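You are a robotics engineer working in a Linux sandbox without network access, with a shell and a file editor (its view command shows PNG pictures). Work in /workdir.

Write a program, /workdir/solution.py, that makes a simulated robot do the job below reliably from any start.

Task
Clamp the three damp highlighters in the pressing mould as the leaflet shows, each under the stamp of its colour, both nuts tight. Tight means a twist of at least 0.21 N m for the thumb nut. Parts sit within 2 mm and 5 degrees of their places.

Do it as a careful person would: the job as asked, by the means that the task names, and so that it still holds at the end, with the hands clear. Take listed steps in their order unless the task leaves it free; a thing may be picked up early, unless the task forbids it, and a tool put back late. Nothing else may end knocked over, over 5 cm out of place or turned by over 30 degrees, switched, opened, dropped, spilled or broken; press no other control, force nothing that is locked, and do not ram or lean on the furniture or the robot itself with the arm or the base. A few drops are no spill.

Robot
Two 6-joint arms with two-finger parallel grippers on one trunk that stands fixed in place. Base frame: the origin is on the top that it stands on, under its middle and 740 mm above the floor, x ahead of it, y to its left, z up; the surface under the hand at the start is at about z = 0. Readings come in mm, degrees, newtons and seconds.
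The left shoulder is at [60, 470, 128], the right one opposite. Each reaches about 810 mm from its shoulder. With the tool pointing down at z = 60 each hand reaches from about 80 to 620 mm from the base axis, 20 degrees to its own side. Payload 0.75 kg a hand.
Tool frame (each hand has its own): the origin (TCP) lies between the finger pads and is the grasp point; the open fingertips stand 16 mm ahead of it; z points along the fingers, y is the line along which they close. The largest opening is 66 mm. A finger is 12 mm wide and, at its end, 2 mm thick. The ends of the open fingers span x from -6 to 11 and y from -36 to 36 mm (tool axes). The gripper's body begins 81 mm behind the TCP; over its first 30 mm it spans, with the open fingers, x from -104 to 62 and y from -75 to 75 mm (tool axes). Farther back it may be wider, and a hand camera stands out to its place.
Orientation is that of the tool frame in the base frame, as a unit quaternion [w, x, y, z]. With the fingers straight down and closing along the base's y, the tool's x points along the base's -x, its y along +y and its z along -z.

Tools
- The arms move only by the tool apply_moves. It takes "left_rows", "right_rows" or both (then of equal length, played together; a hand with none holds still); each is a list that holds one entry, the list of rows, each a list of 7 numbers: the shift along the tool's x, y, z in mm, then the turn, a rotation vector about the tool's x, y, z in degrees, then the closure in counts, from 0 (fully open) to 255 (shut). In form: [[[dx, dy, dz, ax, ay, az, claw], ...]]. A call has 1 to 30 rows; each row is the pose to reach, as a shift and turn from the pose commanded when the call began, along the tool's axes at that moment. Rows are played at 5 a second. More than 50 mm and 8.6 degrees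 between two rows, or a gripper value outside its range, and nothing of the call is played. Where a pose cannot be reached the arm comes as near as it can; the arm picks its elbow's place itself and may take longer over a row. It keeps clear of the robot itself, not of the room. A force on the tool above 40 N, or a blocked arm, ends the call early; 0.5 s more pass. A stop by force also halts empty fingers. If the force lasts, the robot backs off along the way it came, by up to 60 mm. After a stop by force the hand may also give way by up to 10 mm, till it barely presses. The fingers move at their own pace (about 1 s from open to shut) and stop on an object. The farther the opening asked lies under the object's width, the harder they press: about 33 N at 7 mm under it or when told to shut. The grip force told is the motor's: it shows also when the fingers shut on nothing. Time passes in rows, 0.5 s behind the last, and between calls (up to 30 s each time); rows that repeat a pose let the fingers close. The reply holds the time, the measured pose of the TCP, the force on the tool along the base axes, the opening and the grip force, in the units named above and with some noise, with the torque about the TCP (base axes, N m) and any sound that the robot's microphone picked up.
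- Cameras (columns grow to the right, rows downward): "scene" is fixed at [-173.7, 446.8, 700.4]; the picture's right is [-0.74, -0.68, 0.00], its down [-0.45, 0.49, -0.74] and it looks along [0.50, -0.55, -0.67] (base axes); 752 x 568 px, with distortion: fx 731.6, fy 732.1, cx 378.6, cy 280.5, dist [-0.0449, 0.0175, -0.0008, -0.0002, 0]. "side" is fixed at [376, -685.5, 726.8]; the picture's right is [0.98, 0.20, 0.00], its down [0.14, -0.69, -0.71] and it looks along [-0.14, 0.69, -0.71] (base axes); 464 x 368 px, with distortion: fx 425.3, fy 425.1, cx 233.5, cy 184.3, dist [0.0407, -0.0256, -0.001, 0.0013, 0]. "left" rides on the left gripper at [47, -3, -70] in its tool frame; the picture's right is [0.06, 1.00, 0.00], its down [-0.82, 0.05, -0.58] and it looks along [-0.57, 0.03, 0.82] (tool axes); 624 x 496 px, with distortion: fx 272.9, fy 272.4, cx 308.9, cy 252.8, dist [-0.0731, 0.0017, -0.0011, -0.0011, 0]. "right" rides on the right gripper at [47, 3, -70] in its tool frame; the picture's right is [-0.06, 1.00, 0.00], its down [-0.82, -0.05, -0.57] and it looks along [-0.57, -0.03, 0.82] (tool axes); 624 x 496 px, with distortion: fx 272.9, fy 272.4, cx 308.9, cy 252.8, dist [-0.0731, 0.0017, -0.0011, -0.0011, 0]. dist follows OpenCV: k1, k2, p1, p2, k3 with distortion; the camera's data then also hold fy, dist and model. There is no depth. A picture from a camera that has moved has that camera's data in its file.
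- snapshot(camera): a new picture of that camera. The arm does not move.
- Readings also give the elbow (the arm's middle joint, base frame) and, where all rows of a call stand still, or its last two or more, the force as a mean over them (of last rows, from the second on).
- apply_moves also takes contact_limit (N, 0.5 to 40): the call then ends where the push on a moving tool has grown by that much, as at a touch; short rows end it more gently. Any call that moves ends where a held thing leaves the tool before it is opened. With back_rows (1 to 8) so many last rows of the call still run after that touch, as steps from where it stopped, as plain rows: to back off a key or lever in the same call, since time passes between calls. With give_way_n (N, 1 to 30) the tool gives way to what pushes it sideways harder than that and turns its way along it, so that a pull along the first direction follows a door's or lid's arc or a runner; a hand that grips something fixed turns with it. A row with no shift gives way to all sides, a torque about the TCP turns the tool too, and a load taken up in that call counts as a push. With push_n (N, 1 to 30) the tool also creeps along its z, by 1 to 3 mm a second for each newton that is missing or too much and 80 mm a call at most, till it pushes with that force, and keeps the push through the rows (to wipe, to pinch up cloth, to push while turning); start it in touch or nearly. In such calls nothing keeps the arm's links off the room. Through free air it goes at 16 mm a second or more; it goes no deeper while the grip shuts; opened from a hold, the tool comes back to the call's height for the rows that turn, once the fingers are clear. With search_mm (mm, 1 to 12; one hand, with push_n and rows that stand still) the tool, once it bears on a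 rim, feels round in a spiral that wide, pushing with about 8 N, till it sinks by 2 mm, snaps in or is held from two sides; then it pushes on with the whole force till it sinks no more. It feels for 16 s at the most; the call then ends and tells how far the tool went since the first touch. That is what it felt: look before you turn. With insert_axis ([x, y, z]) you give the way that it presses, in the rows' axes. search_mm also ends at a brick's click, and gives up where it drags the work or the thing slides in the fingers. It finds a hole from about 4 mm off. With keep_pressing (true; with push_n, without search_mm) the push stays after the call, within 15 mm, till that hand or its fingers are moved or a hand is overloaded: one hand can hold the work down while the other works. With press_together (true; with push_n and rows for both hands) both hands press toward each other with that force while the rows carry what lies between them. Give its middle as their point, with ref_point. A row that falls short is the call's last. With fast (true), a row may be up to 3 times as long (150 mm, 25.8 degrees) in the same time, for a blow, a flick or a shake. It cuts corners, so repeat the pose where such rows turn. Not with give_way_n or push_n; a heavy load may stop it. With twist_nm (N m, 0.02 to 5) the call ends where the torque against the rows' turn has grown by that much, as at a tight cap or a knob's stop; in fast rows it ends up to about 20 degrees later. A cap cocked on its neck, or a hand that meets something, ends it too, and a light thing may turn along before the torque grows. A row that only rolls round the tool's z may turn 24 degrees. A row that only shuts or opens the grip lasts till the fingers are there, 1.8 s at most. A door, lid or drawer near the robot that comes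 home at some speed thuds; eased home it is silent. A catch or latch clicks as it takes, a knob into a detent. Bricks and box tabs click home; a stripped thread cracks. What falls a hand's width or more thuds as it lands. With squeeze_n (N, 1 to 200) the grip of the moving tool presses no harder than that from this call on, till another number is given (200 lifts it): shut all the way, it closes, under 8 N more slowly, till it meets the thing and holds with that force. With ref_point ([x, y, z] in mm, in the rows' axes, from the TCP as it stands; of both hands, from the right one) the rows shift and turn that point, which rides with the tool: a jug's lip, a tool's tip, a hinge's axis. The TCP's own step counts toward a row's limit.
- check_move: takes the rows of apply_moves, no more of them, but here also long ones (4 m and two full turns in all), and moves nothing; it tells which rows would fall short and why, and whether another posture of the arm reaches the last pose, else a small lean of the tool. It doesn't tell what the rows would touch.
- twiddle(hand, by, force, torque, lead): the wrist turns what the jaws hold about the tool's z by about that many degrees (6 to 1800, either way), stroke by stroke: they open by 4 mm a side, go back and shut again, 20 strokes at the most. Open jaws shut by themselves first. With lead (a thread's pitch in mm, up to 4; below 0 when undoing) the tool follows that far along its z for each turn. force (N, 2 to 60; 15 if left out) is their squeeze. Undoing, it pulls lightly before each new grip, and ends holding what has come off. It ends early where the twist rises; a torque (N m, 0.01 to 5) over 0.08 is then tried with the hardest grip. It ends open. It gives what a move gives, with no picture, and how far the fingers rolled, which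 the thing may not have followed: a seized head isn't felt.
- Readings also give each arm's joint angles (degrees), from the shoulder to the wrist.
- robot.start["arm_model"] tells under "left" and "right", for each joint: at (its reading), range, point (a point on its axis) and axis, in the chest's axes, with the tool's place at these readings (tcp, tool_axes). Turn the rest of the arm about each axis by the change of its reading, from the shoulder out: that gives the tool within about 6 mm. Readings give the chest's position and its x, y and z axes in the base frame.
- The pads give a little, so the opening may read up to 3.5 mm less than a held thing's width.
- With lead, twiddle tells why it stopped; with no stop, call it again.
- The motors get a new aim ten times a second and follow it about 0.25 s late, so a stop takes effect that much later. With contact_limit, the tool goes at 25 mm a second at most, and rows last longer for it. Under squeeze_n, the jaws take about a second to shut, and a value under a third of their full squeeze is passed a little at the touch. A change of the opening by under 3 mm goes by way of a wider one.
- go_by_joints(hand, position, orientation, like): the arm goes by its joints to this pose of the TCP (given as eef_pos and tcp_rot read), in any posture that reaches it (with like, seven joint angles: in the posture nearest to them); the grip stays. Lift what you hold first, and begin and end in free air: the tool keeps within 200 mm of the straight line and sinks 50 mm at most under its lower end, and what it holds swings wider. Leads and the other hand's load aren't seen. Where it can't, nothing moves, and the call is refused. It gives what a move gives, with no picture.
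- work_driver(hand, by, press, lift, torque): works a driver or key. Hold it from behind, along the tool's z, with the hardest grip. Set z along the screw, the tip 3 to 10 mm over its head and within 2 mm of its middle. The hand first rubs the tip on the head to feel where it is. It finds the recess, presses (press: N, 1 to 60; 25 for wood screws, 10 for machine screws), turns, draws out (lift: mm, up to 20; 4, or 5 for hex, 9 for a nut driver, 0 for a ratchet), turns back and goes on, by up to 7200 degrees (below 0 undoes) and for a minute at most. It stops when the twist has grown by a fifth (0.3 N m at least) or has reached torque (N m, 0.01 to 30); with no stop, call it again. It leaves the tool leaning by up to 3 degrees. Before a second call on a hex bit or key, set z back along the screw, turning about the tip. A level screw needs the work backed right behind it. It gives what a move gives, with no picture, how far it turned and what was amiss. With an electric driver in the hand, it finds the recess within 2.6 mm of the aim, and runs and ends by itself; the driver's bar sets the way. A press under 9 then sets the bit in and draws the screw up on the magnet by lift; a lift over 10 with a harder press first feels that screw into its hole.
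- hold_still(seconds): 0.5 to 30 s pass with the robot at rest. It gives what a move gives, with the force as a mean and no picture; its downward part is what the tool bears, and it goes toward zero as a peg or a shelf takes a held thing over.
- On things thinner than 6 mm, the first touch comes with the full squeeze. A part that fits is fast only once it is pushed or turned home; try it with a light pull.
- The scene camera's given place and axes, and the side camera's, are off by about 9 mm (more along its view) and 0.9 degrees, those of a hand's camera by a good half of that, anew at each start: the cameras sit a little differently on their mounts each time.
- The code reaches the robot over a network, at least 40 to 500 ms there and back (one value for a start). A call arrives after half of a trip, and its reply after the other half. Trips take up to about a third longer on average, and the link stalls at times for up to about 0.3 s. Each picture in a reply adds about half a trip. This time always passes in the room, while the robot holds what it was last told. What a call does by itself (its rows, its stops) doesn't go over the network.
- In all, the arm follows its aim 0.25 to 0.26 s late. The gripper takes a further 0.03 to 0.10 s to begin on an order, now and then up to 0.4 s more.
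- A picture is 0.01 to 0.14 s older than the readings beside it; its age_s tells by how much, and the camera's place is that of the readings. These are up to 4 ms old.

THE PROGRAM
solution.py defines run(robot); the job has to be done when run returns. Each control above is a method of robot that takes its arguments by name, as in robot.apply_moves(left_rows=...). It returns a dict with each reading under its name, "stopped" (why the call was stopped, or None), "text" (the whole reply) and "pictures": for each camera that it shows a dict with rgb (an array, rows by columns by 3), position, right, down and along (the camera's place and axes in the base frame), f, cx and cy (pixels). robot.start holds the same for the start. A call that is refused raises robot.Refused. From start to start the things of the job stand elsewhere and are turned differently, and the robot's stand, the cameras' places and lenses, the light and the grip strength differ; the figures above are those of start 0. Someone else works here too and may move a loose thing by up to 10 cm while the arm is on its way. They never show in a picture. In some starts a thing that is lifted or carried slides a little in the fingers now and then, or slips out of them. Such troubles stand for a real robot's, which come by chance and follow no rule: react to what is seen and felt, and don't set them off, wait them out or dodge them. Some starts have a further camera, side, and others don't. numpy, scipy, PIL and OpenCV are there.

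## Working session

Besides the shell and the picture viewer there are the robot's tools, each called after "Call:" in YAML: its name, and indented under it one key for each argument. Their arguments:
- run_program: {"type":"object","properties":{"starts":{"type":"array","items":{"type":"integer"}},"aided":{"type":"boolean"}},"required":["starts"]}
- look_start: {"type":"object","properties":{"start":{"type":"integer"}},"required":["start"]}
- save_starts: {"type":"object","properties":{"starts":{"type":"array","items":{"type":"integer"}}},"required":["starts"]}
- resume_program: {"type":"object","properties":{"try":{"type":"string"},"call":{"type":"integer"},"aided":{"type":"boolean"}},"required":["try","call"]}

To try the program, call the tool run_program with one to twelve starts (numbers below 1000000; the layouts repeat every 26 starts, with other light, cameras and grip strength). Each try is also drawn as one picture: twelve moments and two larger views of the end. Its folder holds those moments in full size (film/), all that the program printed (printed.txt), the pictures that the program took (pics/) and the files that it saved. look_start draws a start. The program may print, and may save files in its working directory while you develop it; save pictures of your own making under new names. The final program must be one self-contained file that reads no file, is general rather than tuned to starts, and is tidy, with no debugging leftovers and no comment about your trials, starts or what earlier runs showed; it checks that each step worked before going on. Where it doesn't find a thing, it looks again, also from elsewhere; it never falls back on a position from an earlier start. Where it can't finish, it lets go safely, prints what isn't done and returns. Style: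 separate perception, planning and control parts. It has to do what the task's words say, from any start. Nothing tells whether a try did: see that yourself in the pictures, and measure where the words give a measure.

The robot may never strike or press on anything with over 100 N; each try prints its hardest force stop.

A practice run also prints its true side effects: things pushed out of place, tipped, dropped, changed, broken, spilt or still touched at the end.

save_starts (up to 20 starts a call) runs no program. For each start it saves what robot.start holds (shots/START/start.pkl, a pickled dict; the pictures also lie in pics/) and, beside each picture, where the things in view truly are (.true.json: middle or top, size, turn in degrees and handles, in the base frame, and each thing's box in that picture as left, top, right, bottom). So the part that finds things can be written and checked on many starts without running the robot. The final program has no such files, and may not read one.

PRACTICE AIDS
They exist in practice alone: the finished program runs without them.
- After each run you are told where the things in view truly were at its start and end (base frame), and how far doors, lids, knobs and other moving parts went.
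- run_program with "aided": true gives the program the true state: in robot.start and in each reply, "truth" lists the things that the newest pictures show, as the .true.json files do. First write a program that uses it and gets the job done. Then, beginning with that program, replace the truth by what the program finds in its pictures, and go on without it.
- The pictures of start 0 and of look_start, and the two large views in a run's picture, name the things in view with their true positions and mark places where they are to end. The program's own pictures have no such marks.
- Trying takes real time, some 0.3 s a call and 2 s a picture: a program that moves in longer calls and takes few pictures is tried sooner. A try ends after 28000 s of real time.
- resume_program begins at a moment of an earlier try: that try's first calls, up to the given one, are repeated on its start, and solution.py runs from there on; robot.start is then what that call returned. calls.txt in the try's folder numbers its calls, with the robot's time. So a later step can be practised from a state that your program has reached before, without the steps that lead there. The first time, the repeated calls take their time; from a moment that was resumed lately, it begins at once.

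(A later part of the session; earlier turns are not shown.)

```bash
cd /workdir; cat src/c_vision.py src/d_scene.py
```

```text
# --------------------------------------------------------------------------------------
# Perception: pictures, edges and fitting
# --------------------------------------------------------------------------------------

FINE = 4.5   # pixels; from farther off edges are sought by colour class, not by contrast


class Frame:
    """A pose that is estimated, with how far off it may be."""

    def __init__(self, frame, spread=(1, 1, 1, 1, 1, 1)):
        self.pose, self.spread = frame, np.array(spread, float)

    def adjust(self, change):
        if self.pose is not None:
            self.pose = nudged(self.pose, change)


class Thing(Frame):
    """Its pose is in the base frame, or in the tool frame of its holder."""

    def __init__(self, name, shape, frame=None, holder=None):
        super().__init__(frame)
        self.name, self.shape, self.holder, self.seated = name, shape, holder, False

    def place(self, picture):
        return picture.tool() @ self.pose if self.holder else self.pose


class ArmError:
    """How the true tool pose differs from the one read: joint zeros, sag and the foot's place."""

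    def __init__(self, kinematics):
        self.kinematics = kinematics
        self.spread = np.array([2, 2.5, 2.5, 2.5, 2.5, 2.5, 0.5, 0.5, 1.5, 1.5, 1.5])
        self.values = np.zeros(11)

    def adjust(self, change):
        self.values = self.values + change

    def joint_map(self, joints):
        tool, points, _ = self.kinematics.chain(joints)
        levers = np.linalg.norm(tool[:2, 3] - points[1:3, :2], axis=1) / 400
        return np.c_[np.eye(6), np.eye(6)[:, 1:3] * (levers - 1)]

    def corrected(self, read, joints):
        """The true tool pose, and how it changes with this error's values."""
        mapping = self.joint_map(joints)
        true, jacobian = self.kinematics.jacobian(joints + mapping @ self.values[:8])
        tool = pose(self.values[8:]) @ true @ inverse(self.kinematics.forward(joints)) @ read
        return tool, np.c_[jacobian @ mapping, np.eye(6)[:, :3]]


class Eye:
    """A hand's camera with all that is estimated about it and about its arm."""

    def __init__(self, start, hand):
        shot = start["pictures"][hand]
        self.hand, self.kinematics = hand, Kinematics(start, hand)
        self.error = ArmError(self.kinematics)
        axes = np.array([shot["right"], shot["down"], shot["along"]], float).T
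        camera = pose(shot["position"], rotation(rotation_vector(axes)))
        self.mount = Frame(inverse(read_pose(start, hand)) @ camera, (5, 5, 5, 2, 2, 2))
        self.grey = self.commonest_grey(shot["rgb"])

    @staticmethod
    def commonest_grey(rgb):
        colours = rgb[:len(rgb) * 2 // 5:3, ::3].reshape(-1, 3).astype(float)
        plain = colours[(np.hypot(*hue(colours)) < 0.16) & (colours.max(1) > 20)]
        return np.median(plain if len(plain) else colours, axis=0)


def read_pose(reply, hand):
    return quaternion_pose(reply[hand + "_eef_pos"], reply[hand + "_tcp_rot"])


def read_joints(reply, hand, kinematics):
    return np.array(reply[hand + "_joint angles"], float)[kinematics.used]


class Picture:
    """A hand camera's picture with the readings that belong to it."""

    def __init__(self, eye, shot, reply):
        self.eye, self.rgb = eye, np.ascontiguousarray(shot["rgb"], np.uint8)
        self.focal = np.array([shot["f"], shot.get("fy", shot["f"])], float)
        self.centre = np.array([shot["cx"], shot["cy"]], float)
        self.distortion = np.array(shot.get("dist", np.zeros(5)), float)
        self.read = read_pose(reply, eye.hand)
        self.joints = read_joints(reply, eye.hand, eye.kinematics)
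        self.opening = reply[eye.hand + "_gripper_width"]
        self.slack = Frame(np.eye(4), (0.5, 0.5, 0.5, 0.12, 0.12, 0.12))
        self.fingers = [Thing("finger", finger_shape(side), pose((0, side * self.opening / 2, 0)),
                              eye.hand) for side in (-1, 1)]
        self.refresh()

    def refresh(self):
        """Takes over the newest estimates."""
        tool, self.arm_jacobian = self.eye.error.corrected(self.read, self.joints)
        self.true_tool = nudged(tool, difference(self.slack.pose, np.eye(4)))
        self.camera = self.true_tool @ self.eye.mount.pose

    def tool(self):
        return self.true_tool

    def project(self, points):
        """The pixels of points in the base frame, and which of them lie in the picture."""
        local = (points - self.camera[:3, 3]) @ self.camera[:3, :3]
        depth = np.maximum(local[..., 2], 1e-3)
        x, y = local[..., 0] / depth, local[..., 1] / depth
        square = np.minimum(x * x + y * y, 4.0)
        k1, k2, p1, p2, k3 = self.distortion
        gain = 1 + square * (k1 + square * (k2 + square * k3))
        pixels = np.stack([x * gain + 2 * p1 * x * y + p2 * (square + 2 * x * x),
                           y * gain + 2 * p2 * x * y + p1 * (square + 2 * y * y)], -1)
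        pixels = pixels * self.focal + self.centre
        limit = np.array(self.rgb.shape[1::-1]) - 4
        return pixels, (square < 3.2) & (pixels > 3).all(-1) & (pixels < limit).all(-1)

    def colours(self, pixels):
        """The colours at a 2D array of pixels, as multiples of the board's grey."""
        sampled = cv2.remap(self.rgb, np.float32(pixels), None, cv2.INTER_LINEAR,
                            borderMode=cv2.BORDER_REPLICATE)
        return sampled / np.float32(self.eye.grey)

    def behind_fingers(self, points, margin):
        """Which points lie within so many pixels of a finger's outline, or inside it."""
        def flat(local):
            return local[..., :2] / np.maximum(local[..., 2:], 1e-3) * self.focal

        seen, result = flat(transform(inverse(self.camera), points)), False
        for side in (-1, 1):
            corners = FINGER_HULL * (1, side, 1) + (0, side * self.opening / 2, 0)
            corners = flat(transform(inverse(self.eye.mount.pose), corners))
            hull = cv2.convexHull(np.float32(corners))[:, 0]
            normals = unit(np.roll(hull, -1, 0) - hull)[:, ::-1] * (1, -1)
            result = result | (seen @ normals.T < (hull * normals).sum(1) + margin).all(-1)
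        return result

    def hidden(self, points, thing, others):
        """Which points of a thing have a finger, another thing or itself in front of them."""
        result = self.behind_fingers(points, 3.0)
        for other in others + [thing]:
            margin = -1.2 if other is thing else 1.5
            to_local = inverse(other.place(self))
            eye, local = transform(to_local, self.camera[:3, 3]), transform(to_local, points)
            for area, low, high in other.shape.solids:
                below = np.flatnonzero((local[:, 2] < high - 1) & ~result)
                if len(below) and eye[2] > high:
                    start = np.maximum(local[below, 2:], low)
                    levels = start + (high - start) * np.linspace(0, 1, 2 + int(high - low) // 5)
                    share = (levels - local[below, 2:]) / (eye[2] - local[below, 2:])
                    passed = local[below, None] + share[..., None] * (eye - local[below, None])
                    result[below] = area.distance(passed).min(1) < margin
        return result


@dataclass
class Sighting:
    """A thing's edge points in one picture, and how far each lies from the edge that was seen."""
    picture: Picture
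    thing: Thing
    points: np.ndarray
    gradients: np.ndarray
    errors: np.ndarray
    telling: np.ndarray

    def jacobians(self):
        """How the errors change with each of the estimates."""
        def about(frame):
            return np.c_[self.gradients, np.cross(self.points - frame[:3, 3], self.gradients) * RAD]

        picture, tool = self.picture, self.picture.tool()
        tool_axes = np.kron(np.eye(2), tool[:3, :3])
        result = {picture.eye.mount: -about(picture.camera) @ tool_axes}
        if self.thing.holder:
            result[self.thing] = about(self.thing.place(picture)) @ tool_axes
        else:
            result[self.thing] = about(self.thing.pose)
            result[picture.slack] = -about(tool)
            result[picture.eye.error] = -about(tool) @ picture.arm_jacobian
        return result


def edge_offsets(picture, pixels, normals, material, reach):
    """How far along each normal the edge is seen; infinite where there is none."""
    coarse = reach > FINE
    step = max(0.4, reach / 25)
    offsets = step * np.arange(-int(reach / step) - 8, int(reach / step) + 9)
    line = pixels[:, None] + offsets[:, None] * normals[:, None]
    across = (normals[:, ::-1] * (0.8, -0.8))[:, None]
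    colours = picture.colours(np.concatenate([line - across, line, line + across]))
    colours = colours.reshape(3, len(pixels), -1, 3).mean(0)
    blur = max(0.9 / step, 2.0)

    def slope(values, order=1):
        return ndimage.gaussian_filter1d(values, blur, axis=1, order=order) / step ** order

    if coarse:
        strength = -slope(material.likeness(colours))
    elif material.profile == "any colour":
        strength = np.linalg.norm(slope(colours * material.contrast), axis=-1)
    elif material.profile == "line":
        strength = 2 * np.abs(slope(colours @ np.array(material.contrast), 2))
    else:
        strength = -slope(colours @ np.array(material.contrast))
        strength = np.abs(strength) if material.profile == "any step" else strength
    before, middle, after = strength[:, :-2], strength[:, 1:-1], strength[:, 2:]
    peaks = (middle > before) & (middle >= after) & (np.abs(offsets[1:-1]) <= reach)
    peaks &= middle > (0.13 / (blur * step) if coarse else 0.025)
    best = (peaks * middle * np.exp(-(offsets[1:-1] / reach) ** 2)).argmax(1)
    rows = np.arange(len(best)), best
    bend = np.minimum(before[rows] - 2 * middle[rows] + after[rows], -1e-9)
    found = offsets[best + 1] + step * (before[rows] - after[rows]) / (2 * bend)
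    return np.where(peaks[rows], found, np.inf)


def sight(picture, thing, others, reach):
    """Looks for a thing's edges within so many pixels of where its pose puts them."""
    place, eye = thing.place(picture), picture.camera[:3, 3]
    edges = [edge for edge in thing.shape.edges
             if (edge.material.likeness if reach > FINE else edge.material.contrast)]
    points = transform(place, np.vstack([edge.points for edge in edges]))
    tangents = np.vstack([edge.tangents for edge in edges]) @ place[:3, :3].T
    outward = np.vstack([edge.outward for edge in edges]) @ place[:3, :3].T
    owner = np.repeat(np.arange(len(edges)), [len(edge.points) for edge in edges])
    sides = np.array([edge.side for edge in edges])[owner]
    facing = (unit(eye - points) * outward).sum(1)
    pixels, shown = picture.project(points)
    shown &= np.where(sides == "far", facing < 0, np.where(sides == "near", facing > 0, True))
    if thing not in picture.fingers:
        shown[shown] = ~picture.hidden(points[shown], thing, others)
    points, tangents, outward, owner, pixels = (
        array[shown] for array in (points, tangents, outward, owner, pixels))
    sideways = unit(np.cross(tangents, points - eye))
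    sideways *= np.sign((sideways * outward).sum(1))[:, None]
    normals = unit(picture.project(points + 0.1 * tangents)[0] - pixels)[:, ::-1] * (1, -1)
    scale = ((picture.project(points + 0.1 * sideways)[0] - pixels) * normals).sum(1) / 0.1
    normals *= np.sign(scale)[:, None]
    offsets = np.full(len(points), np.inf)
    for material in {edge.material for edge in edges}:
        chosen = np.array([edge.material is material for edge in edges])[owner]
        if chosen.any():
            offsets[chosen] = edge_offsets(picture, pixels[chosen], normals[chosen],
                                           material, reach)
    telling = np.array([edge.material.tells(not thing.holder) for edge in edges])[owner]
    return Sighting(picture, thing, points, sideways * np.abs(scale)[:, None], -offsets, telling)


class Estimate:
    """A Gaussian belief about some unknowns, which sightings improve."""

    def __init__(self, unknowns):
        self.unknowns = list(unknowns)
        self.covariance = np.diag(np.concatenate([item.spread for item in unknowns]) ** 2)

    def columns(self, passing=()):
        unknowns = self.unknowns + list(passing)
        ends = np.cumsum([len(item.spread) for item in unknowns])
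        return {item: slice(end - len(item.spread), end) for item, end in zip(unknowns, ends)}

    def loosen(self, unknown, spread):
        span = self.columns()[unknown]
        self.covariance[span, span] += np.diag(np.square(spread))

    def fit(self, look, reaches, passing=()):
        """Fits to look(reach) at shrinking reaches; passing unknowns are forgotten afterwards.

        Returns by how many standard deviations the result departs from the belief before."""
        columns, kept = self.columns(passing), len(self.covariance)
        prior = np.linalg.inv(block_diag(self.covariance, *[np.diag(item.spread ** 2)
                                                            for item in passing]))
        total, information = np.zeros(len(prior)), prior
        for reach in reaches:
            rows, errors = [np.zeros((0, len(prior)))], [np.zeros(0)]
            for sighting in look(reach):
                seen = np.isfinite(sighting.errors)
                rows.append(np.zeros((seen.sum(), len(prior))))
                errors.append(sighting.errors[seen])
                for item, jacobian in sighting.jacobians().items():
                    if item in columns:
                        rows[-1][:, columns[item]] = jacobian[seen]
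            rows, errors, step = np.vstack(rows), np.concatenate(errors), np.zeros(len(prior))
            for scale in np.maximum(reach * np.array([0.8, 0.5, 0.3, 0.2, 0.15]), 0.45):
                weights = (1 + ((errors + rows @ step) / scale) ** 2 / 2) ** -2 / (1.5 * scale) ** 2
                information = prior + rows.T @ (rows * weights[:, None])
                step = -np.linalg.solve(information, prior @ total + rows.T @ (weights * errors))
            total += step
            for item, span in columns.items():
                item.adjust(step[span])
        self.covariance = np.linalg.inv(information)[:kept, :kept]
        return float(np.sqrt(total @ prior @ total))


def support(sightings):
    """The share of the telling edge points that lie on a seen edge, and their number."""
    errors = np.concatenate([sighting.errors[sighting.telling] for sighting in sightings])
    return float((np.abs(errors) < 1.2).sum() / max(len(errors), 1)), len(errors)


class Plan:
    """What some pictures show of a window on the table, drawn as seen from above."""

    def __init__(self, pictures, window, ground, cell):
        xs, ys = np.arange(window[0], window[1], cell), np.arange(window[2], window[3], cell)
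        self.grid = np.stack(np.meshgrid(xs, ys, indexing="ij"), -1)
        self.pictures, self.cell, self.floor = pictures, cell, ground(self.grid)
        self.level, self.views = None, []
< truncated lines 311-334 >
...ck(np.meshgrid(steps, steps, indexing="ij"), -1)
        best, best_yaw = np.full(self.floor.shape, -9.0), np.zeros(self.floor.shape)
        for yaw in shape.yaws:
            local, kernels = offsets @ rotation((0, 0, yaw))[:2, :2], dict.fromkeys(keys, 0.0)
            for patch in shape.patches:
                away = patch.area.distance(local)
                inside = (away > patch.band[0]) & (away <= patch.band[1])
                kernels[patch.material, patch.z] += inside * patch.weight / max(inside.sum(), 1)
            score = sum(cv2.filter2D(layers[key], -1, np.float32(kernels[key]),
                                     borderType=cv2.BORDER_CONSTANT) for key in keys)
            best_yaw[score > best] = yaw
            best = np.maximum(best, score)
        best[taken] = -9
        while best.max() > 0.15:
            index = np.unravel_index(best.argmax(), best.shape)
            yield best[index], level_pose(*self.grid[index], self.floor[index], best_yaw[index])
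            best[np.linalg.norm(self.grid - self.grid[index], axis=-1) < 20] = -9


# --------------------------------------------------------------------------------------
# Perception: the scene
# --------------------------------------------------------------------------------------

HANDS = ("left", "right")
WORKSPACE = (20, 640, -500, 400)
FIRM = 0.01


class Scene:
    """Where the things are, and how the arms and their cameras err."""

    def __init__(self, start):
        self.eyes = {hand: Eye(start, hand) for hand in HANDS}
        self.board = Thing("board", board_shape())
        self.mould = Thing("mould base", mould_shape())
        self.leaflet = Thing("leaflet", leaflet_shape())
        self.pans = {colour: Thing(colour + " pan", pan_shape(colour)) for colour in POCKETS}
        self.plate = Thing("guide plate", plate_shape())
        self.stamps = {colour: Thing(colour + " stamp", stamp_shape(colour)) for colour in POCKETS}
        self.bar = Thing("clamp bar", bar_shape())
        self.nuts = [Thing(name, nut_shape()) for name in ("first nut", "second nut")]
        self.parts = [*self.pans.values(), self.plate, *self.stamps.values(), self.bar, *self.nuts]
        self.fixtures = [Thing("post", post_shape(), np.eye(4))] + [
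            Thing("arm's foot", foot_shape(), pose((*eye.kinematics.shoulder[:2], 0)))
            for eye in self.eyes.values()]
        self.pedestals = []
        self.board.spread = np.array([30, 30, FIRM, FIRM, FIRM, 5])
        self.mould.spread = np.array([10, 10, 0.3, 0.05, 0.05, 3])
        self.estimate = Estimate([self.board, self.mould] + [
            item for eye in self.eyes.values() for item in (eye.error, eye.mount)])

    def known(self, hand=None):
        """The things whose place is known, with what this hand holds."""
        return [thing for thing in [self.mould, self.leaflet] + self.parts
                if thing.pose is not None and thing.holder in (None, hand)]

    def in_mould(self, thing):
        return inverse(self.mould.pose) @ thing.pose

    def ground(self, points):
        """The height of the table or board under points."""
        if self.board.pose is None:
            return np.zeros(points.shape[:-1])
        return BOARD_TOP * (self.beyond_edge(points) < 0)

    def surface(self, points, ignored):
        """The height of what lies right under points."""
        result = self.ground(points)
        for thing in self.known():
            if thing is not ignored:
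                area, _, high = thing.shape.solids[0]
                inside = area.distance(transform(inverse(thing.pose), points)) < 0
                result = np.maximum(result, inside * (thing.pose[2, 3] + high))
        return result

    def sightings(self, pictures, things, reach, fingers=False):
        result = []
        for picture in pictures:
            picture.refresh()
            for thing in things + (picture.fingers if fingers and picture.opening > 60 else []):
                others = [other for other in self.known(picture.eye.hand) if other is not thing]
                result.append(sight(picture, thing, others, reach))
        return result

    def fit_landmarks(self, pictures, things, reaches, fingers=False):
        return self.estimate.fit(lambda reach: self.sightings(pictures, things, reach, fingers),
                                 reaches, [picture.slack for picture in pictures])

    def calibrate(self, pictures):
        """Finds board and mould in some overviews, and with them each arm's errors."""
        prior = self.estimate.covariance
        self.fit_landmarks(pictures, [], (40, 25, 15, 8, 4), fingers=True)
        found = next(Plan(pictures, WORKSPACE, self.ground, 8).candidates(self.board.shape), None)
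        if not found:
            return False
        self.board.pose = found[1]
        self.fit_landmarks(pictures, [self.board], (40, 25, 14, 8, 4, 3))
        self.balance(pictures)
        window = self.window(self.board.pose, 200)
        if not any(self.find(self.mould, Plan([picture], window, self.ground, 2.5))
                   for picture in pictures):
            return False
        self.mould.pose = level_pose(*self.mould.pose[:2, 3], BOARD_TOP, yaw_of(self.mould.pose))
        self.estimate.covariance = prior
        self.fit_landmarks(pictures, [self.board, self.mould], (10, 6, 4, 3, 2), fingers=True)
        return support(self.sightings(pictures, [self.mould], 2))[0] > 0.7

    def balance(self, pictures):
        """Takes the board's colour in each camera as its grey."""
        grid = np.meshgrid(np.arange(-270, 271, 10), np.arange(-130, 131, 10), [BOARD_TOP])
        points = transform(self.board.pose, np.stack(grid, -1)[:, :, 0])
        for eye in self.eyes.values():
            own, colours = [picture for picture in pictures if picture.eye is eye], []
            for picture in own:
                pixels, shown = picture.project(points)
                shown &= ~picture.behind_fingers(points, 3.0)
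                colours.append(picture.colours(pixels)[shown])
            eye.grey = eye.grey * np.median(np.vstack(colours), axis=0)

    def survey(self, pictures):
        """Searches the whole table for the things that are not known yet."""
        for things, cell in (([self.leaflet, self.plate, self.bar], 4),
                             ([*self.pans.values(), *self.stamps.values(), *self.nuts], 2)):
            plan = Plan(pictures, WORKSPACE, self.ground, cell)
            for thing in things:
                if thing.pose is None and self.find(thing, plan):
                    self.note_pedestal(thing)

    def note_pedestal(self, thing):
        if thing in self.pans.values() and thing.pose[2, 3] > BOARD_TOP + 4:
            self.pedestals.append(Thing("pedestal", pedestal_shape(),
                                        level_pose(*thing.pose[:2, 3], BOARD_TOP)))

    def register(self, picture):
        """Corrects the arm's errors, and follows the mould, which stands loose on the board."""
        before, landmarks = self.mould.pose, [self.board, self.mould]
        self.estimate.loosen(self.mould, (0.4, 0.4, 0, 0, 0, 0.15))
        self.fit_landmarks([picture], landmarks, (8, 4, 2.5, 2))
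        share, count = support(self.sightings([picture], [self.mould], 2))
        if count > 40 and share < 0.5 and self.find_mould([picture]):
            self.estimate.loosen(self.mould, (3, 3, 0, 0, 0, 1))
            self.fit_landmarks([picture], landmarks, (8, 4, 2.5, 2))
        for part in self.parts:
            if part.seated:
                part.pose = self.mould.pose @ inverse(before) @ part.pose

    def find_mould(self, pictures):
        """Searches the board for the mould's labels; without a clear find nothing changes."""
        plan = Plan(pictures, self.window(self.board.pose, 260), self.ground, 2.5)
        for _, frame in itertools.islice(plan.candidates(self.mould.shape), 2):
            before, self.mould.pose = self.mould.pose, frame
            if self.refine(self.mould, pictures, (8, 8, 0.3, 0.05, 0.05, 5), 9) > 0.7:
                return True
            self.mould.pose = before
        return False

    @staticmethod
    def window(frame, radius):
        x, y = frame[:2, 3]
        return x - radius, x + radius, y - radius, y + radius

    def backing(self, thing, pictures):
        """How well pictures bear out a thing's pose, from 0 to 1."""
        share, count = support(self.sightings(pictures, [thing], 2))
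        return share * min(count / 25, 1)

    def refine(self, thing, pictures, spread, error):
        """Fits one thing that is at most about so far off; returns the backing of the result."""
        pixels = max(error * picture.focal[0] / distance(picture.camera, thing.place(picture))
                     for picture in pictures)
        reaches = [reach for reach in (pixels, 0.7 * pixels, 0.4 * pixels) if reach > FINE]
        thing.spread = np.array(spread, float)
        Estimate([thing]).fit(lambda reach: self.sightings(pictures, [thing], reach),
                              reaches + [5, 4, 2.5, 2])
        return self.backing(thing, pictures)

    def best_fit(self, thing, pictures, guesses, error=5, best=(-1.0, None), enough=0.85):
        """Fits from (pose, spread) guesses, likeliest first; a later one must be clearly better."""
        for thing.pose, spread in guesses:
            if best[0] > enough:
                break
            share = self.refine(thing, pictures, spread, error)
            if share > best[0] + 0.12:
                best = share, thing.pose
        thing.pose = best[1]
        return best[0]

    def beyond_edge(self, points):
        """How far outside the board's edge points lie."""
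        local = (points[..., :2] - self.board.pose[:2, 3]) @ self.board.pose[:2, :2]
        return self.board.shape.footprint.distance(local)

    def on_edge(self, shape, frame):
        """Whether a shape lies across the board's edge, where it may be tipped."""
        away = self.beyond_edge(transform(frame, shape.base_points(5.0)))
        return away.min() < 1 and away.max() > -1

    def tipped(self, shape, frame):
        """The pose in which a shape rests on the board's edge and the table; its top stays put."""
        top, upright = transform(frame, (0, 0, shape.height)), rotation((0, 0, yaw_of(frame)))
        outward = unit(self.beyond_edge(top + 0.1 * np.eye(3)) - self.beyond_edge(top))
        extent, angle = (shape.base_points(2.0) @ upright.T @ outward).max(), 0.0
        for _ in range(6):
            foot = top - outward * shape.height * np.sin(angle)
            angle = np.arcsin(BOARD_TOP / max(extent + self.beyond_edge(foot), 2.5 * BOARD_TOP))
        return pose((*foot[:2], extent * np.sin(angle)),
                    rotation(np.cross(UP, outward) * angle / RAD) @ upright)

    def ways_to_lie(self, shape, frame):
        """Guesses at how a shape rests near a pose: on something, flat or tipped."""
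        (x, y, z), yaw = frame[:3, 3], yaw_of(frame)
        floor = self.ground(frame[:3, 3])
        if z > BOARD_TOP + 4:
            guesses = [(level_pose(x, y, z, yaw), (5, 5, 4, 1, 1, 4))]
        else:
            guesses = [(level_pose(x, y, floor, yaw), (5, 5, 0.6, 0.5, 0.5, 4))]
        if self.on_edge(shape, frame):
            guesses.insert(int(floor > 0), (self.tipped(shape, frame), (5, 5, 1, 2, 2, 4)))
        return guesses

    def relocate(self, thing, pictures):
        """Fits a thing that is roughly known; failing that, it starts anew from all round."""
        rough = thing.pose
        guesses = self.ways_to_lie(thing.shape, rough) + [(rough, (5, 5, 4, 10, 10, 4))]
        share = self.best_fit(thing, pictures, guesses)
        shifts = sorted(itertools.product(np.linspace(-7, 7, 5), repeat=2), key=np.linalg.norm)
        guesses = (guess for shift in shifts
                   for guess in self.ways_to_lie(thing.shape, shifted(rough, *shift)))
        return self.best_fit(thing, pictures, guesses, 0, (share, thing.pose))

    def relocate_held(self, thing, picture, firm, swing):
        """Fits a held part, which may have slid, swung or, least likely, tipped far over."""
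        def moved(across, down, turn, spread):
            return (pad @ pose((across, 0, down), (0, turn, 0)) @ inverse(pad) @ held,
                    (4, 0.5, 4, 1.5, spread, 1.5))

        held, pad = thing.pose, pose(FINGERTIP - (0, 0, 4))
        guesses = [(held, (1.5, 0.5, 0.4, 0.15, 0.15, 0.3) if firm else (2, 0.5, 1.0, 1.5, 3, 1.5))]
        guesses += [moved(across, down, turn * swing, swing) for across, down, turn in (
            (0, 4, 0), (0, 10, 0), (-7, 2, 0), (7, 2, 0), (0, 0, -1.5), (0, 0, 1.5), (0, 16, 0))]
        share = self.best_fit(thing, [picture], guesses)
        return self.best_fit(thing, [picture], [moved(0, 4, turn, 8) for turn in (-28, 28)],
                             best=(share, thing.pose), enough=0.65 if firm else 0.85)

    def taken(self, thing, points, raised):
        """Where a thing cannot lie: on its twin, or on the ground where something else is."""
        result = np.zeros(points.shape[:-1], bool)
        for other in self.known() + self.fixtures:
            twin = thing in self.nuts and other in self.nuts
            if other is not thing and (twin or not raised):
                local = (points - other.pose[:2, 3]) @ other.pose[:2, :2]
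                result |= other.shape.solids[0][0].distance(local) < 5
        return result

    def find(self, thing, plan, raised=False):
        """Searches a plan for a thing; where it is not found, its place becomes unknown."""
        thing.pose, best = None, (0.0, None)
        found = plan.candidates(thing.shape, self.taken(thing, plan.grid, raised))
        for score, frame in itertools.islice(found, 6):
            if best[0] > score + 0.9:
                break
            thing.pose = frame
            top = transform(frame, [(0, 0, thing.shape.height / 2)])
            pictures = [picture for picture in plan.pictures if picture.project(top)[1][0]]
            pictures = pictures or plan.pictures
            share = self.refine(thing, pictures, (8, 8, 5, 6, 6, 5), 9)
            if 0.3 < share < 0.8 and thing in self.parts and self.on_edge(thing.shape, frame):
                share = self.relocate(thing, pictures)
            if share > 0.6 + 0.1 * raised and score + share > max(best[0], 1.1):
                best = score + share, thing.pose
        thing.pose = best[1]
        return thing.pose is not None

    def find_near(self, thing, pictures, place):
        """Searches round a place: on the ground first, then on top of other things."""
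        window, cell = self.window(place, 150), 2 if len(thing.shape.yaws) == 1 else 4
        for rise in (0, 12, 24, 45, 72):
            plan = Plan(pictures, window, lambda points: self.ground(points) + rise, cell)
            if self.find(thing, plan, rise > 0):
                return True
        return False
```

```bash
cd /workdir; cat src/e_plan.py src/f_control.py
```

```text
# --------------------------------------------------------------------------------------
# Planning
# --------------------------------------------------------------------------------------

DOWN = np.diag([-1.0, 1.0, -1.0])
FAR = 40.0            # what is farther off than this is not in the way
OPEN_RADIUS = 250.0   # at this distance from the robot's post a hand can roll freely
WANTED_ROOM = np.array([[15.0], [13.0]])   # round the fingertips, and round the rest of the hand
ROUTE_RISES = np.array([0, 8, 16, 28, 42, 58, 75, 95, 120, 150, 190])


class Setback(Exception):
    """A step did not work; the part is looked for and tried again."""


class Failure(Exception):
    """The job cannot be finished."""


@dataclass(frozen=True)
class Handling:
    """How a kind of part is held."""
    width: float          # between the pads
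    opening: float        # on the way down
    tip_height: float     # of the fingertips over the part's underside
    squeeze: float
    turns: tuple          # of the tool about the part's axis
    leans: tuple          # of the tool about its closing line
    firm: bool = False    # its tilt shows poorly in pictures, so it is taken as it was gripped
    pad_x: float = 3.0    # where the part's axis lies across the pads
    swing: float = 8.0    # about how far it swings when it slides; little if it hangs low


ANY_TURN = tuple(range(0, 360, 15))
PAN_GRIP = Handling(44, 58, 2.8, 14, ANY_TURN, (0, -8, 8))
PLATE_GRIP = Handling(56, 66, 2.2, 30, (0, 180), (0, -7, 7, -14, 14, -21, 21))
STAMP_GRIP = Handling(21, 40, 12.5, 25, ANY_TURN, (0, -8, 8, -16, 16), True, swing=1.0)
BAR_GRIP = Handling(26, 44, 2.2, 30, (0, 180), (0, -7, 7, -14, 14, -21, 21))
NUT_GRIP = Handling(29.5, 46, 4.0, 20, ANY_TURN, (0, -10, 10, -20, 20), True, 0.0)

POWDER_TOP = POCKET_FLOOR + 8
BAR_TOP = POWDER_TOP + 32 + 10
THREAD_START = STUD_TOP - 6   # where a nut's underside rests before it is turned
PITCH = 1.25


@dataclass
class Step:
    """One part and its seat in the mould's frame."""
    part: Thing
    handling: Handling
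    seat: np.ndarray
    entry: float          # how far over its seat it first meets the mould
    tolerance: float      # how far beside its seat it may be seen
    feet: tuple = (0,)    # the places along it that have to pass the entry

    def offsets(self, frame):
        """How far beside and how far over their places its feet are, for a pose in the mould."""
        feet = np.array([(x, 0, 0) for x in self.feet])
        found = transform(inverse(self.seat) @ frame, feet)
        away = found[np.argsort(found[:, 0])] - feet
        return np.linalg.norm(away[:, :2], axis=1).max(), away[:, 2].max()


def assembly_steps(scene):
    steps = [Step(scene.pans[colour], PAN_GRIP, pose((x, 0, POCKET_FLOOR)),
                  MOULD_TOP - POCKET_FLOOR, 1.0) for colour, x in POCKETS.items()]
    steps += [Step(scene.plate, PLATE_GRIP, pose((0, 0, MOULD_TOP)),
                   STUD_TOP - MOULD_TOP, 2.5, STUDS)]
    steps += [Step(scene.stamps[colour], STAMP_GRIP, pose((x, 0, POWDER_TOP)),
                   MOULD_TOP + 12 - POWDER_TOP, 1.0) for colour, x in POCKETS.items()]
    steps += [Step(scene.bar, BAR_GRIP, pose((0, 0, BAR_TOP - 10)),
                   STUD_TOP - BAR_TOP + 10, 2.5, STUDS)]
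    return steps + [Step(nut, NUT_GRIP, pose((x, 0, THREAD_START)), STUD_TOP - THREAD_START, 1.8)
                    for nut, x in zip(scene.nuts, STUDS)]


def tool_pose(x, y, z, yaw=0.0, lean=0.0):
    """The fingers point down; at yaw 0 the camera is on the robot's side and looks ahead."""
    return pose((x, y, z), rotation((0, 0, yaw)) @ rotation((0, lean, 0)) @ DOWN)


def grip_of(handling, lean):
    """The tool's pose in the frame of the part that it holds."""
    return tool_pose(0, 0, handling.tip_height, 0, lean) @ pose((-handling.pad_x, 0, -FINGERTIP[2]))


def gripper_points(opening):
    def slab(xs, ys, z, count):
        grid = np.meshgrid(np.linspace(*xs, count[0]), np.linspace(*ys, count[1]), [z])
        return np.stack(grid, -1).reshape(-1, 3)

    finger = np.vstack([slab((-1 - 0.33 * back, 9.5 + 0.26 * back),
                             (opening / 2, opening / 2 + 2 + 0.45 * back),
                             FINGERTIP[2] - back, (4, 2))
                        for back in (0, 7, 15, 25, 37, 50, 65, 80)])
    return np.vstack([finger, finger * (1, -1, 1), slab((-28, 28), (-75, 75), -81, (4, 9)),
                      slab((-104, -45), (-22, 22), -81, (4, 3)),
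                      slab((36, 68), (-22, 22), -55, (3, 3)),
                      slab((-104, 62), (-25, 25), -130, (6, 2)),
                      slab((-45, 45), (-45, 45), -200, (3, 3))])


class Planner:
    """Chooses hands, grips, free spots and ways that keep clear of what is known."""

    def __init__(self, scene):
        self.scene = scene

    def clearance(self, points, ignored=None):
        """The least distance from the things, for each set of points."""
        flat = points.reshape(-1, 3)
        result = np.full(len(flat), FAR)
        for thing in self.scene.known() + self.scene.fixtures + self.scene.pedestals:
            if thing is not ignored:
                local, solids = transform(inverse(thing.pose), flat), thing.shape.solids
                near = np.flatnonzero(local[:, 2] < thing.shape.height + FAR)
                near = near[solids[0][0].distance(local[near]) < FAR]
                local = local[near]
                for area, _, high in solids:
                    away = np.hypot(np.maximum(area.distance(local), 0),
                                    np.maximum(local[:, 2] - high, 0))
                    result[near] = np.minimum(result[near], away)
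        return result.reshape(len(points), -1).min(1)

    def room(self, tools, opening, part):
        """For each tool pose, how far the fingertips and the rest of the hand keep from things."""
        local = gripper_points(opening)
        points = np.array([transform(tool, local) for tool in tools])
        tips, rest = points[:, local[:, 2] > 5], points[:, local[:, 2] <= 5]
        from_board = np.where(tips[..., 2] < BOARD_TOP, self.scene.beyond_edge(tips), FAR)
        return np.array([np.clip(from_board.min(1), 0, self.clearance(tips, part)),
                         self.clearance(rest, part)])

    def opening_for(self, step, tool):
        """The opening on the way down: the usual one, or less where the fingertips need room."""
        openings = np.linspace(step.handling.opening, step.handling.width + 8, 3)
        rooms = [min(self.room([tool], opening, step.part).min(), 5) for opening in openings]
        return openings[np.argmax(rooms + 0.1 * openings)]

    def bearing(self, hand, position):
        x, y = position[:2] - self.scene.eyes[hand].kinematics.shoulder[:2]
        return np.arctan2(y, x) / RAD

    def twist(self, hand, tool):
        """About how far the wrist is rolled from its middle."""
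        heading = np.arctan2(tool[1, 1], tool[0, 1]) / RAD - 90
        return wrap(heading - self.bearing(hand, tool[:3, 3]))

    def spare_reach(self, hand, tool):
        return self.scene.eyes[hand].kinematics.spare_reach(tool)

    def within_reach(self, hand, tool):
        """The pose, drawn toward the shoulder if the arm is too short for it."""
        inward = -rotation((0, 0, self.bearing(hand, tool[:3, 3])))[:, 0]
        while self.spare_reach(hand, tool) < 14 and tool[2, 3] < 400:
            tool = shifted(tool, *3 * inward)
        return tool

    def best_turn(self, hand, frame, grip, step, opening, rise, change=0.0):
        """The cheapest of the part's equal poses; any but the frame's own costs a change more."""
        frames = [frame @ pose(turn=(0, 0, turn)) for turn in step.handling.turns]
        tools = [frame @ grip for frame in frames]
        reach = np.array([self.spare_reach(hand, shifted(tool, z=rise)) for tool in tools])
        twist = np.abs([self.twist(hand, tool) for tool in tools])
        if reach.max() < 12:
            return np.inf, None
        room = self.room(tools, opening, step.part)
        crowding = (28 * np.maximum(1 - room / WANTED_ROOM, 0) ** 2 + 100 * (room < 1)).sum(0)
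        costs = crowding + np.maximum(40 - reach, 0) ** 2 / 100 + (twist / 70) ** 2
        costs[1:] += change
        costs[(reach < 12) | (twist > 162)] = np.inf
        return costs.min(), frames[costs.argmin()] if np.isfinite(costs.min()) else None

    def transfer(self, step, source, goal, rise, leans):
        """The cheapest way to take the part between two frames: its cost, hand and grip."""
        options = [(np.inf, None, None)]
        for hand, lean in itertools.product(HANDS, leans):
            grip = grip_of(step.handling, lean)
            taking = self.best_turn(hand, source, grip, step, step.handling.opening, 35)[0]
            if np.isfinite(taking):
                leaving = self.best_turn(hand, goal, grip, step, step.handling.width + 8, rise)[0]
                options.append((taking + leaving + 0.45 * abs(lean), hand, grip))
        return min(options, key=lambda option: option[0])

    def free_spots(self, part, count):
        """Level places on the board with room round the part, nearest to the mould first."""
        board, mould = self.scene.board, self.scene.mould
        outline = np.vstack([part.shape.base_points(8.0) * scale for scale in (1, 0.5)])
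        spots = [level_pose(*transform(board.pose, (x, y, 0))[:2], BOARD_TOP, yaw_of(mould.pose))
                 for x in range(-240, 241, 20) for y in range(-110, 111, 10)]
        points = np.array([transform(spot, outline) for spot in spots])
        inside = board.shape.footprint.distance(transform(inverse(board.pose), points)).max(1)
        room = self.clearance(points, part)
        costs = [distance(spot, mould.pose) + 0.5 * spot[0, 3] - 3 * min(free, 30)
                 for spot, free in zip(spots, room)]
        chosen = []
        for index in np.argsort(costs):
            if room[index] > 8 and inside[index] < -4 and len(chosen) < count:
                if all(distance(spots[index], other) > 35 for other in chosen):
                    chosen.append(spots[index])
        return chosen

    def resting_place(self, step, hand):
        """The free spot where this hand puts down most easily what it holds, if there is one."""
        grip = inverse(step.part.pose)
        options = [self.best_turn(hand, spot, grip, step, step.handling.opening, 15)
                   for spot in self.free_spots(step.part, 16)]
        return min(options, key=lambda option: option[0], default=(np.inf, None))[1]

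    def next_move(self, step):
        """The hand and grip that take the part, and a spot to pass it on by, if one is needed."""
        part, seat = step.part, self.scene.mould.pose @ step.seat
        is_nut = step.handling is NUT_GRIP
        seat_leans = (0,) if is_nut else step.handling.leans
        cost, hand, grip = self.transfer(step, part.pose, seat, step.entry + 15, seat_leans)
        if is_nut and self.scene.on_edge(part.shape, part.pose) and tilt_of(part.pose) > 4:
            cost += 500
        options = [(cost, hand, grip, None)]
        for spot in self.free_spots(part, 8) if cost > 30 else []:
            first, hand, grip = self.transfer(step, part.pose, spot, 15, step.handling.leans)
            second = self.transfer(step, spot, seat, step.entry + 15, seat_leans)[0]
            options.append((first + second + 10, hand, grip, spot))
        best = min(options, key=lambda option: option[0])
        if not np.isfinite(best[0]):
            raise Failure("the " + part.name + " is out of reach")
        return best[1:]

    def between(self, hand, start, goal, shares):
        """Poses on the straight way between two; the wrist rolls the way that it can."""
        twists = np.array([self.twist(hand, tool) for tool in (start, goal)])
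        first, last = (rotation((0, 0, -twist - self.bearing(hand, tool[:3, 3]))) @ tool[:3, :3]
                       for twist, tool in zip(twists, (start, goal)))
        tipping, result = rotation_vector(last @ first.T), []
        for share in shares:
            position = start[:3, 3] + share * (goal[:3, 3] - start[:3, 3])
            yaw = self.bearing(hand, position) + twists @ (1 - share, share)
            result.append(pose(position, rotation((0, 0, yaw)) @ rotation(share * tipping) @ first))
        return result

    def side_detours(self, start, goal, held):
        """The straight way and, for a carried part, those by either side of the mould.

        A detour lists spots to pass, each with the share of the wrist's roll done by then."""
        mould, detours = self.scene.mould.pose, [[]]
        for side in (-1, 1) if held else ():
            along = [transform(inverse(mould), tool[:3, 3])[0] for tool in (start, goal)]
            first, last = (transform(mould, (x, side * (64 + held.shape.footprint.half_y), 0))
                           for x in along)
            detours += [[(last, 1)], [(first, 0.5), (last, 1)]]
        return detours

    @staticmethod
    def open_detours(start, goal):
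        """Ways that leave the robot's post, and come to it, head on; the hand rolls in between."""
        first, last = (OPEN_RADIUS * unit(tool[:2, 3]) for tool in (start, goal))
        return [[(first, 0), (last, 1)], [(first, 0), (last, 0), (last, 1)],
                [(first, 0), (first, 1), (last, 1)]]

    def corners(self, hand, start, goal, detour, height):
        """A way at one height; to a higher goal it climbs at the last spot of its detour."""
        inner = self.between(hand, start, goal, [0] + [share for _, share in detour] + [1])
        for corner, (spot, _) in zip(inner[1:], detour):
            corner[:2, 3] = spot[:2]
        inner.insert(-1, inner[-2].copy())
        for index, corner in enumerate(inner):
            corner[2, 3] = height if index < len(inner) - 2 else max(height, goal[2, 3])
        return [start] + [self.within_reach(hand, tool) for tool in inner] + [goal]

    @staticmethod
    def effort(corners):
        """The length of a way; a stretch counts the more, the farther a part would fall from it."""
        places = np.array([corner[:3, 3] for corner in corners])
        heights = (places[1:, 2] + places[:-1, 2]) / 2 - FINGERTIP[2]
        return np.linalg.norm(np.diff(places, axis=0), axis=1) @ heights

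    def route(self, hand, start, goal, opening, held=None):
        """The corners of the clear way that takes the least effort."""
        body, (low, high) = gripper_points(opening), sorted((start[2, 3], goal[2, 3]))
        if held:
            outline = held.shape.base_points(7.0)
            body = np.vstack([body, transform(held.pose, np.r_[outline, outline * (1, 0.4, 1)])])
        kinds = [(self.side_detours(start, goal, held), start[2, 3] if held else high),
                 (self.open_detours(start, goal), low)]
        for margin, (detours, lowest) in itertools.product((13 if held else 22, 8, 3), kinds):
            ways = [self.corners(hand, start, goal, detour, lowest + rise)
                    for detour in detours for rise in ROUTE_RISES]
            for corners in sorted(ways, key=self.effort):
                if self.is_clear(hand, corners, body, margin):
                    return corners
        raise Setback("there is no clear way for the " + hand + " hand")

    def is_clear(self, hand, corners, body, margin):
        if max(abs(self.twist(hand, corner)) for corner in corners[2:]) > 168:
            return False
        tools = []
        for start, goal in zip(corners, corners[1:]):
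            roll = abs(self.twist(hand, goal) - self.twist(hand, start))
            length = distance(start, goal) + 1.5 * roll
            tools += self.between(hand, start, goal, np.linspace(0, 1, 2 + int(length / 14)))
        points = np.array([transform(tool, body) for tool in tools])
        swept = [np.linalg.norm(points[..., :2] - points[end, :, :2], axis=-1).max(1)
                 for end in (0, -1)]
        over_ground = (points[..., 2] - self.scene.ground(points)).min(1)
        room = np.maximum(np.minimum(self.clearance(points), over_ground), 0)
        return bool((room >= np.minimum(margin, 0.6 * np.minimum(*swept)) - 0.5).all())


# --------------------------------------------------------------------------------------
# Control
# --------------------------------------------------------------------------------------

FULL_OPENING = 66.0
FULL_SQUEEZE = 200


class Link:
    """The robot and its newest readings."""

    def __init__(self, robot):
        self.robot, self.reply = robot, robot.start

    def request(self, name, **arguments):
        try:
            return getattr(self.robot, name)(**arguments)
        except self.robot.Refused as refusal:
            raise Setback("the robot refused: " + str(refusal)) from refusal

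    def call(self, name, **arguments):
        self.reply = self.request(name, **arguments)
        return self.reply


class Friction:
    """By how much a joint's command has to lead it; side is the way it goes, 0 for holding."""

    def __init__(self, kinematics):
        self.kinematics, self.extra_play = kinematics, np.zeros(6)

    def lead(self, joints, side):
        tool, points, _ = self.kinematics.chain(joints)
        outward = unit(points[4, :2] - points[1, :2])
        upper, fore, hand = np.diff([*points[[1, 2, 4], :2], tool[:2, 3]], axis=0) @ outward / 300
        load = upper + 0.52 * fore + 0.45 * hand
        sag = np.array([0, -1.16 * load, -0.31 * fore - 0.23 * hand, 0, -1.2 * hand, 0])
        play = np.array([0.12, 0.63 + 0.45 * load, 0.38, 0.09, 0.17, 0.14])
        return sag + side * (play + self.extra_play)


class Arm:
    """Brings a hand to true poses, leading each joint by as much as its friction holds it back."""

    def __init__(self, link, eye, planner):
        self.link, self.eye, self.planner = link, eye, planner
        self.hand, self.kinematics = eye.hand, eye.kinematics
        self.friction = Friction(self.kinematics)
        self.claw, self.held, self.last_picture = 0.0, None, None
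        self.guess_command()

    def guess_command(self):
        """At the start and after a stop the command is not known; the next free move tells it."""
        self.side, self.guessed = np.zeros(6), True
        self.command = self.joints() + 0.8 * self.friction.lead(self.joints(), self.side)

    def reading(self, name):
        return self.link.reply[self.hand + "_" + name]

    def opening(self):
        return self.reading("gripper_width")

    def joints(self):
        reply = self.link.reply
        return self.kinematics.solve(read_pose(reply, self.hand),
                                     read_joints(reply, self.hand, self.kinematics))

    def tool_at(self, joints):
        """The true pose at these readings; the last picture corrects it nearby."""
        read = self.kinematics.forward(joints)
        tool, picture = self.eye.error.corrected(read, joints)[0], self.last_picture
        if picture is None:
            return tool
        apart = difference(read, picture.read) / (120, 120, 120, 40, 40, 40)
        return nudged(tool, difference(picture.slack.pose, np.eye(4)) * np.exp(-apart @ apart))

    def tool(self):
        return self.tool_at(self.joints())

    def joints_for(self, goal, joints):
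        """The readings, near the given ones, at which the tool truly has this pose."""
        for _ in range(2):
            read = self.kinematics.forward(joints)
            joints = self.kinematics.solve(read @ inverse(self.tool_at(joints)) @ goal, joints)
        return joints

    def picture(self):
        shot = self.link.request("snapshot", camera=self.hand)["pictures"][self.hand]
        self.last_picture = Picture(self.eye, shot, self.link.reply)
        return self.last_picture

    def play(self, rows, goal, **options):
        """Plays rows that end at the given joint command; returns whether all were played."""
        rows = [[*map(float, row), self.claw] for row in rows]
        reply = self.link.call("apply_moves", **{self.hand + "_rows": [rows]}, **options)
        if reply["stopped"] or "short" in reply["text"]:
            self.guess_command()
            return False
        self.command = goal
        return True

    def send(self, commands):
        """Plays joint commands as rows."""
        steps = []
        for goal in commands:
            start = steps[-1] if steps else self.command
            change = difference(self.kinematics.forward(goal), self.kinematics.forward(start))
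            count = 1 + int(max(np.linalg.norm(change[:3]) / 45, np.linalg.norm(change[3:]) / 8.3))
            steps += list(np.linspace(start, goal, count + 1)[1:])
        for first in range(0, len(steps), 30):
            chunk, to_tool = steps[first:first + 30], inverse(self.kinematics.forward(self.command))
            moves = [to_tool @ self.kinematics.forward(step) for step in chunk]
            if not self.play([(*move[:3, 3], *rotation_vector(move[:3, :3])) for move in moves],
                             chunk[-1]):
                return False
        return True

    def drive(self, targets, learning, resting=()):
        """Goes through joint readings, one a row. In free air it may learn how far they trail."""
        joints, commands, side, run = self.joints(), [], self.side, np.zeros(6)
        for target in targets:
            change, joints = target - joints, target
            run = np.where(change * run < 0, 0, run) + change
            side = np.where(np.abs(run) > (0.04, 0.09, 0.12, 0.04, 0.06, 0.06), np.sign(run), side)
            side[list(resting)] = 0
            commands.append(joints + self.friction.lead(joints, side))
        if not self.send(commands + commands[-1:]):
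            return False
        self.side = side
        if learning and np.linalg.norm(self.reading("contact_force")) < 14:
            self.learn(joints - self.joints(), learning)
        return True

    def learn(self, shortfall, gain):
        """Corrects the belief about the command, and about the joints' play."""
        if self.guessed and self.side.all():
            self.command, self.guessed = self.command - shortfall, False
            return
        share, friction = gain * np.clip(shortfall, -0.6, 0.6), self.friction
        self.command = self.command - share * np.where(self.side == 0, 2.0, 0.8)
        friction.extra_play = np.clip(friction.extra_play + 0.2 * share * self.side, -0.3, 0.3)

    def follow(self, goals, learning):
        """Goes through true poses, one a row."""
        targets = [self.joints()]
        for goal in goals:
            targets.append(self.joints_for(goal, targets[-1]))
        return self.drive(targets[1:], learning)

    def line(self, start, goal, pace):
        """Poses on the straight way to a goal, at up to pace mm a row."""
        roll = abs(self.planner.twist(self.hand, goal) - self.planner.twist(self.hand, start))
        tip = np.linalg.norm(goal[:3, 2] - start[:3, 2]) / RAD
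        rows = max(distance(start, goal) / pace, roll / 7, tip / 4)
        shares = np.linspace(0, 1, int(1.15 * rows) + 2)[1:]
        eased = shares - np.sin(2 * np.pi * shares) / 16
        return self.planner.between(self.hand, start, goal, eased)

    def move(self, corners, pace=22.0, learning=0.2):
        goals, start = [], self.tool()
        for corner in corners:
            if np.linalg.norm(difference(corner, start)) > 1 or corner is corners[-1]:
                goals += self.line(start, corner, pace)
                start = corner
        return self.follow(goals, learning)

    def nudge(self, goal, point, sinking, learning=0.0):
        """Brings a point of the tool to a goal close by with the wrist, which has least friction.

        The shoulder joins in where the height is to change. The tool leans a little for it."""
        joints, tool = self.joints(), self.tool()
        jacobian = self.kinematics.jacobian(joints)[1]
        rates = np.vstack([jacobian[:3] + np.cross(jacobian[3:].T * RAD, tool[:3, :3] @ point).T,
                           jacobian[5]])
        resting, wanted = ([0, 2], [0, 1, 2, 3]) if sinking else ([0, 1, 2], [0, 1, 3])
        rates[:, resting] = 0
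        change = np.r_[transform(goal, point) - transform(tool, point), difference(goal, tool)[5]]
        target = joints + np.linalg.pinv(rates[wanted]) @ change[wanted]
        return self.drive(np.linspace(joints, target, 2 + int(abs(change[2]) / 2.5))[1:],
                          learning, resting)

    def miss(self, goal, point):
        """How far a point of the tool is beside and over its goal; a wrong heading counts too."""
        tool = self.tool()
        x, y, z = transform(tool, point) - transform(goal, point)
        return np.linalg.norm([x, y, difference(goal, tool)[5]]), z

    def settle(self, goal, point, tolerance, band, learning=0.15):
        """Every move ends a little off: aims anew till a point is near enough its goal."""
        for _ in range(10):
            beside, over = self.miss(goal, point)
            if beside < tolerance and abs(over) < band:
                break
            self.nudge(goal, point, abs(over) > 0.8 * band, learning)
        return self.miss(goal, point)

    def travel(self, goal):
        """Goes to a pose by a clear way."""
        route = self.planner.route(self.hand, self.tool(), goal, self.opening(), self.held)
        pace = 20.0 if self.held else 32.0
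        if not self.move(route[1:], pace) or distance(self.tool(), goal) > 25:
            raise Setback(self.link.reply["stopped"] or "the " + self.hand + " hand fell short")

    def relax(self):
        """Stops pushing on anything and stays where it is."""
        joints, self.side = self.joints(), np.zeros(6)
        return self.send([joints + self.friction.lead(joints, self.side)])

    def wrist_roll(self):
        """How far the hand is rolled about its own z from the middle of its range."""
        return self.kinematics.roll_sense * self.joints()[5]

    def roll(self, angle, pace):
        """Turns the hand about its own z, at up to pace degrees a row."""
        angles = np.linspace(0, angle, int(abs(angle) / pace) + 2)[1:]
        return self.play([(0, 0, 0, 0, 0, turn) for turn in angles],
                         self.command + np.eye(6)[5] * self.kinematics.roll_sense * angle)

    def set_opening(self, opening, squeeze=FULL_SQUEEZE):
        self.claw = float(np.clip(255 * (1 - opening / FULL_OPENING), 0, 255))
        return self.play([np.zeros(6)], self.command, squeeze_n=squeeze)
```

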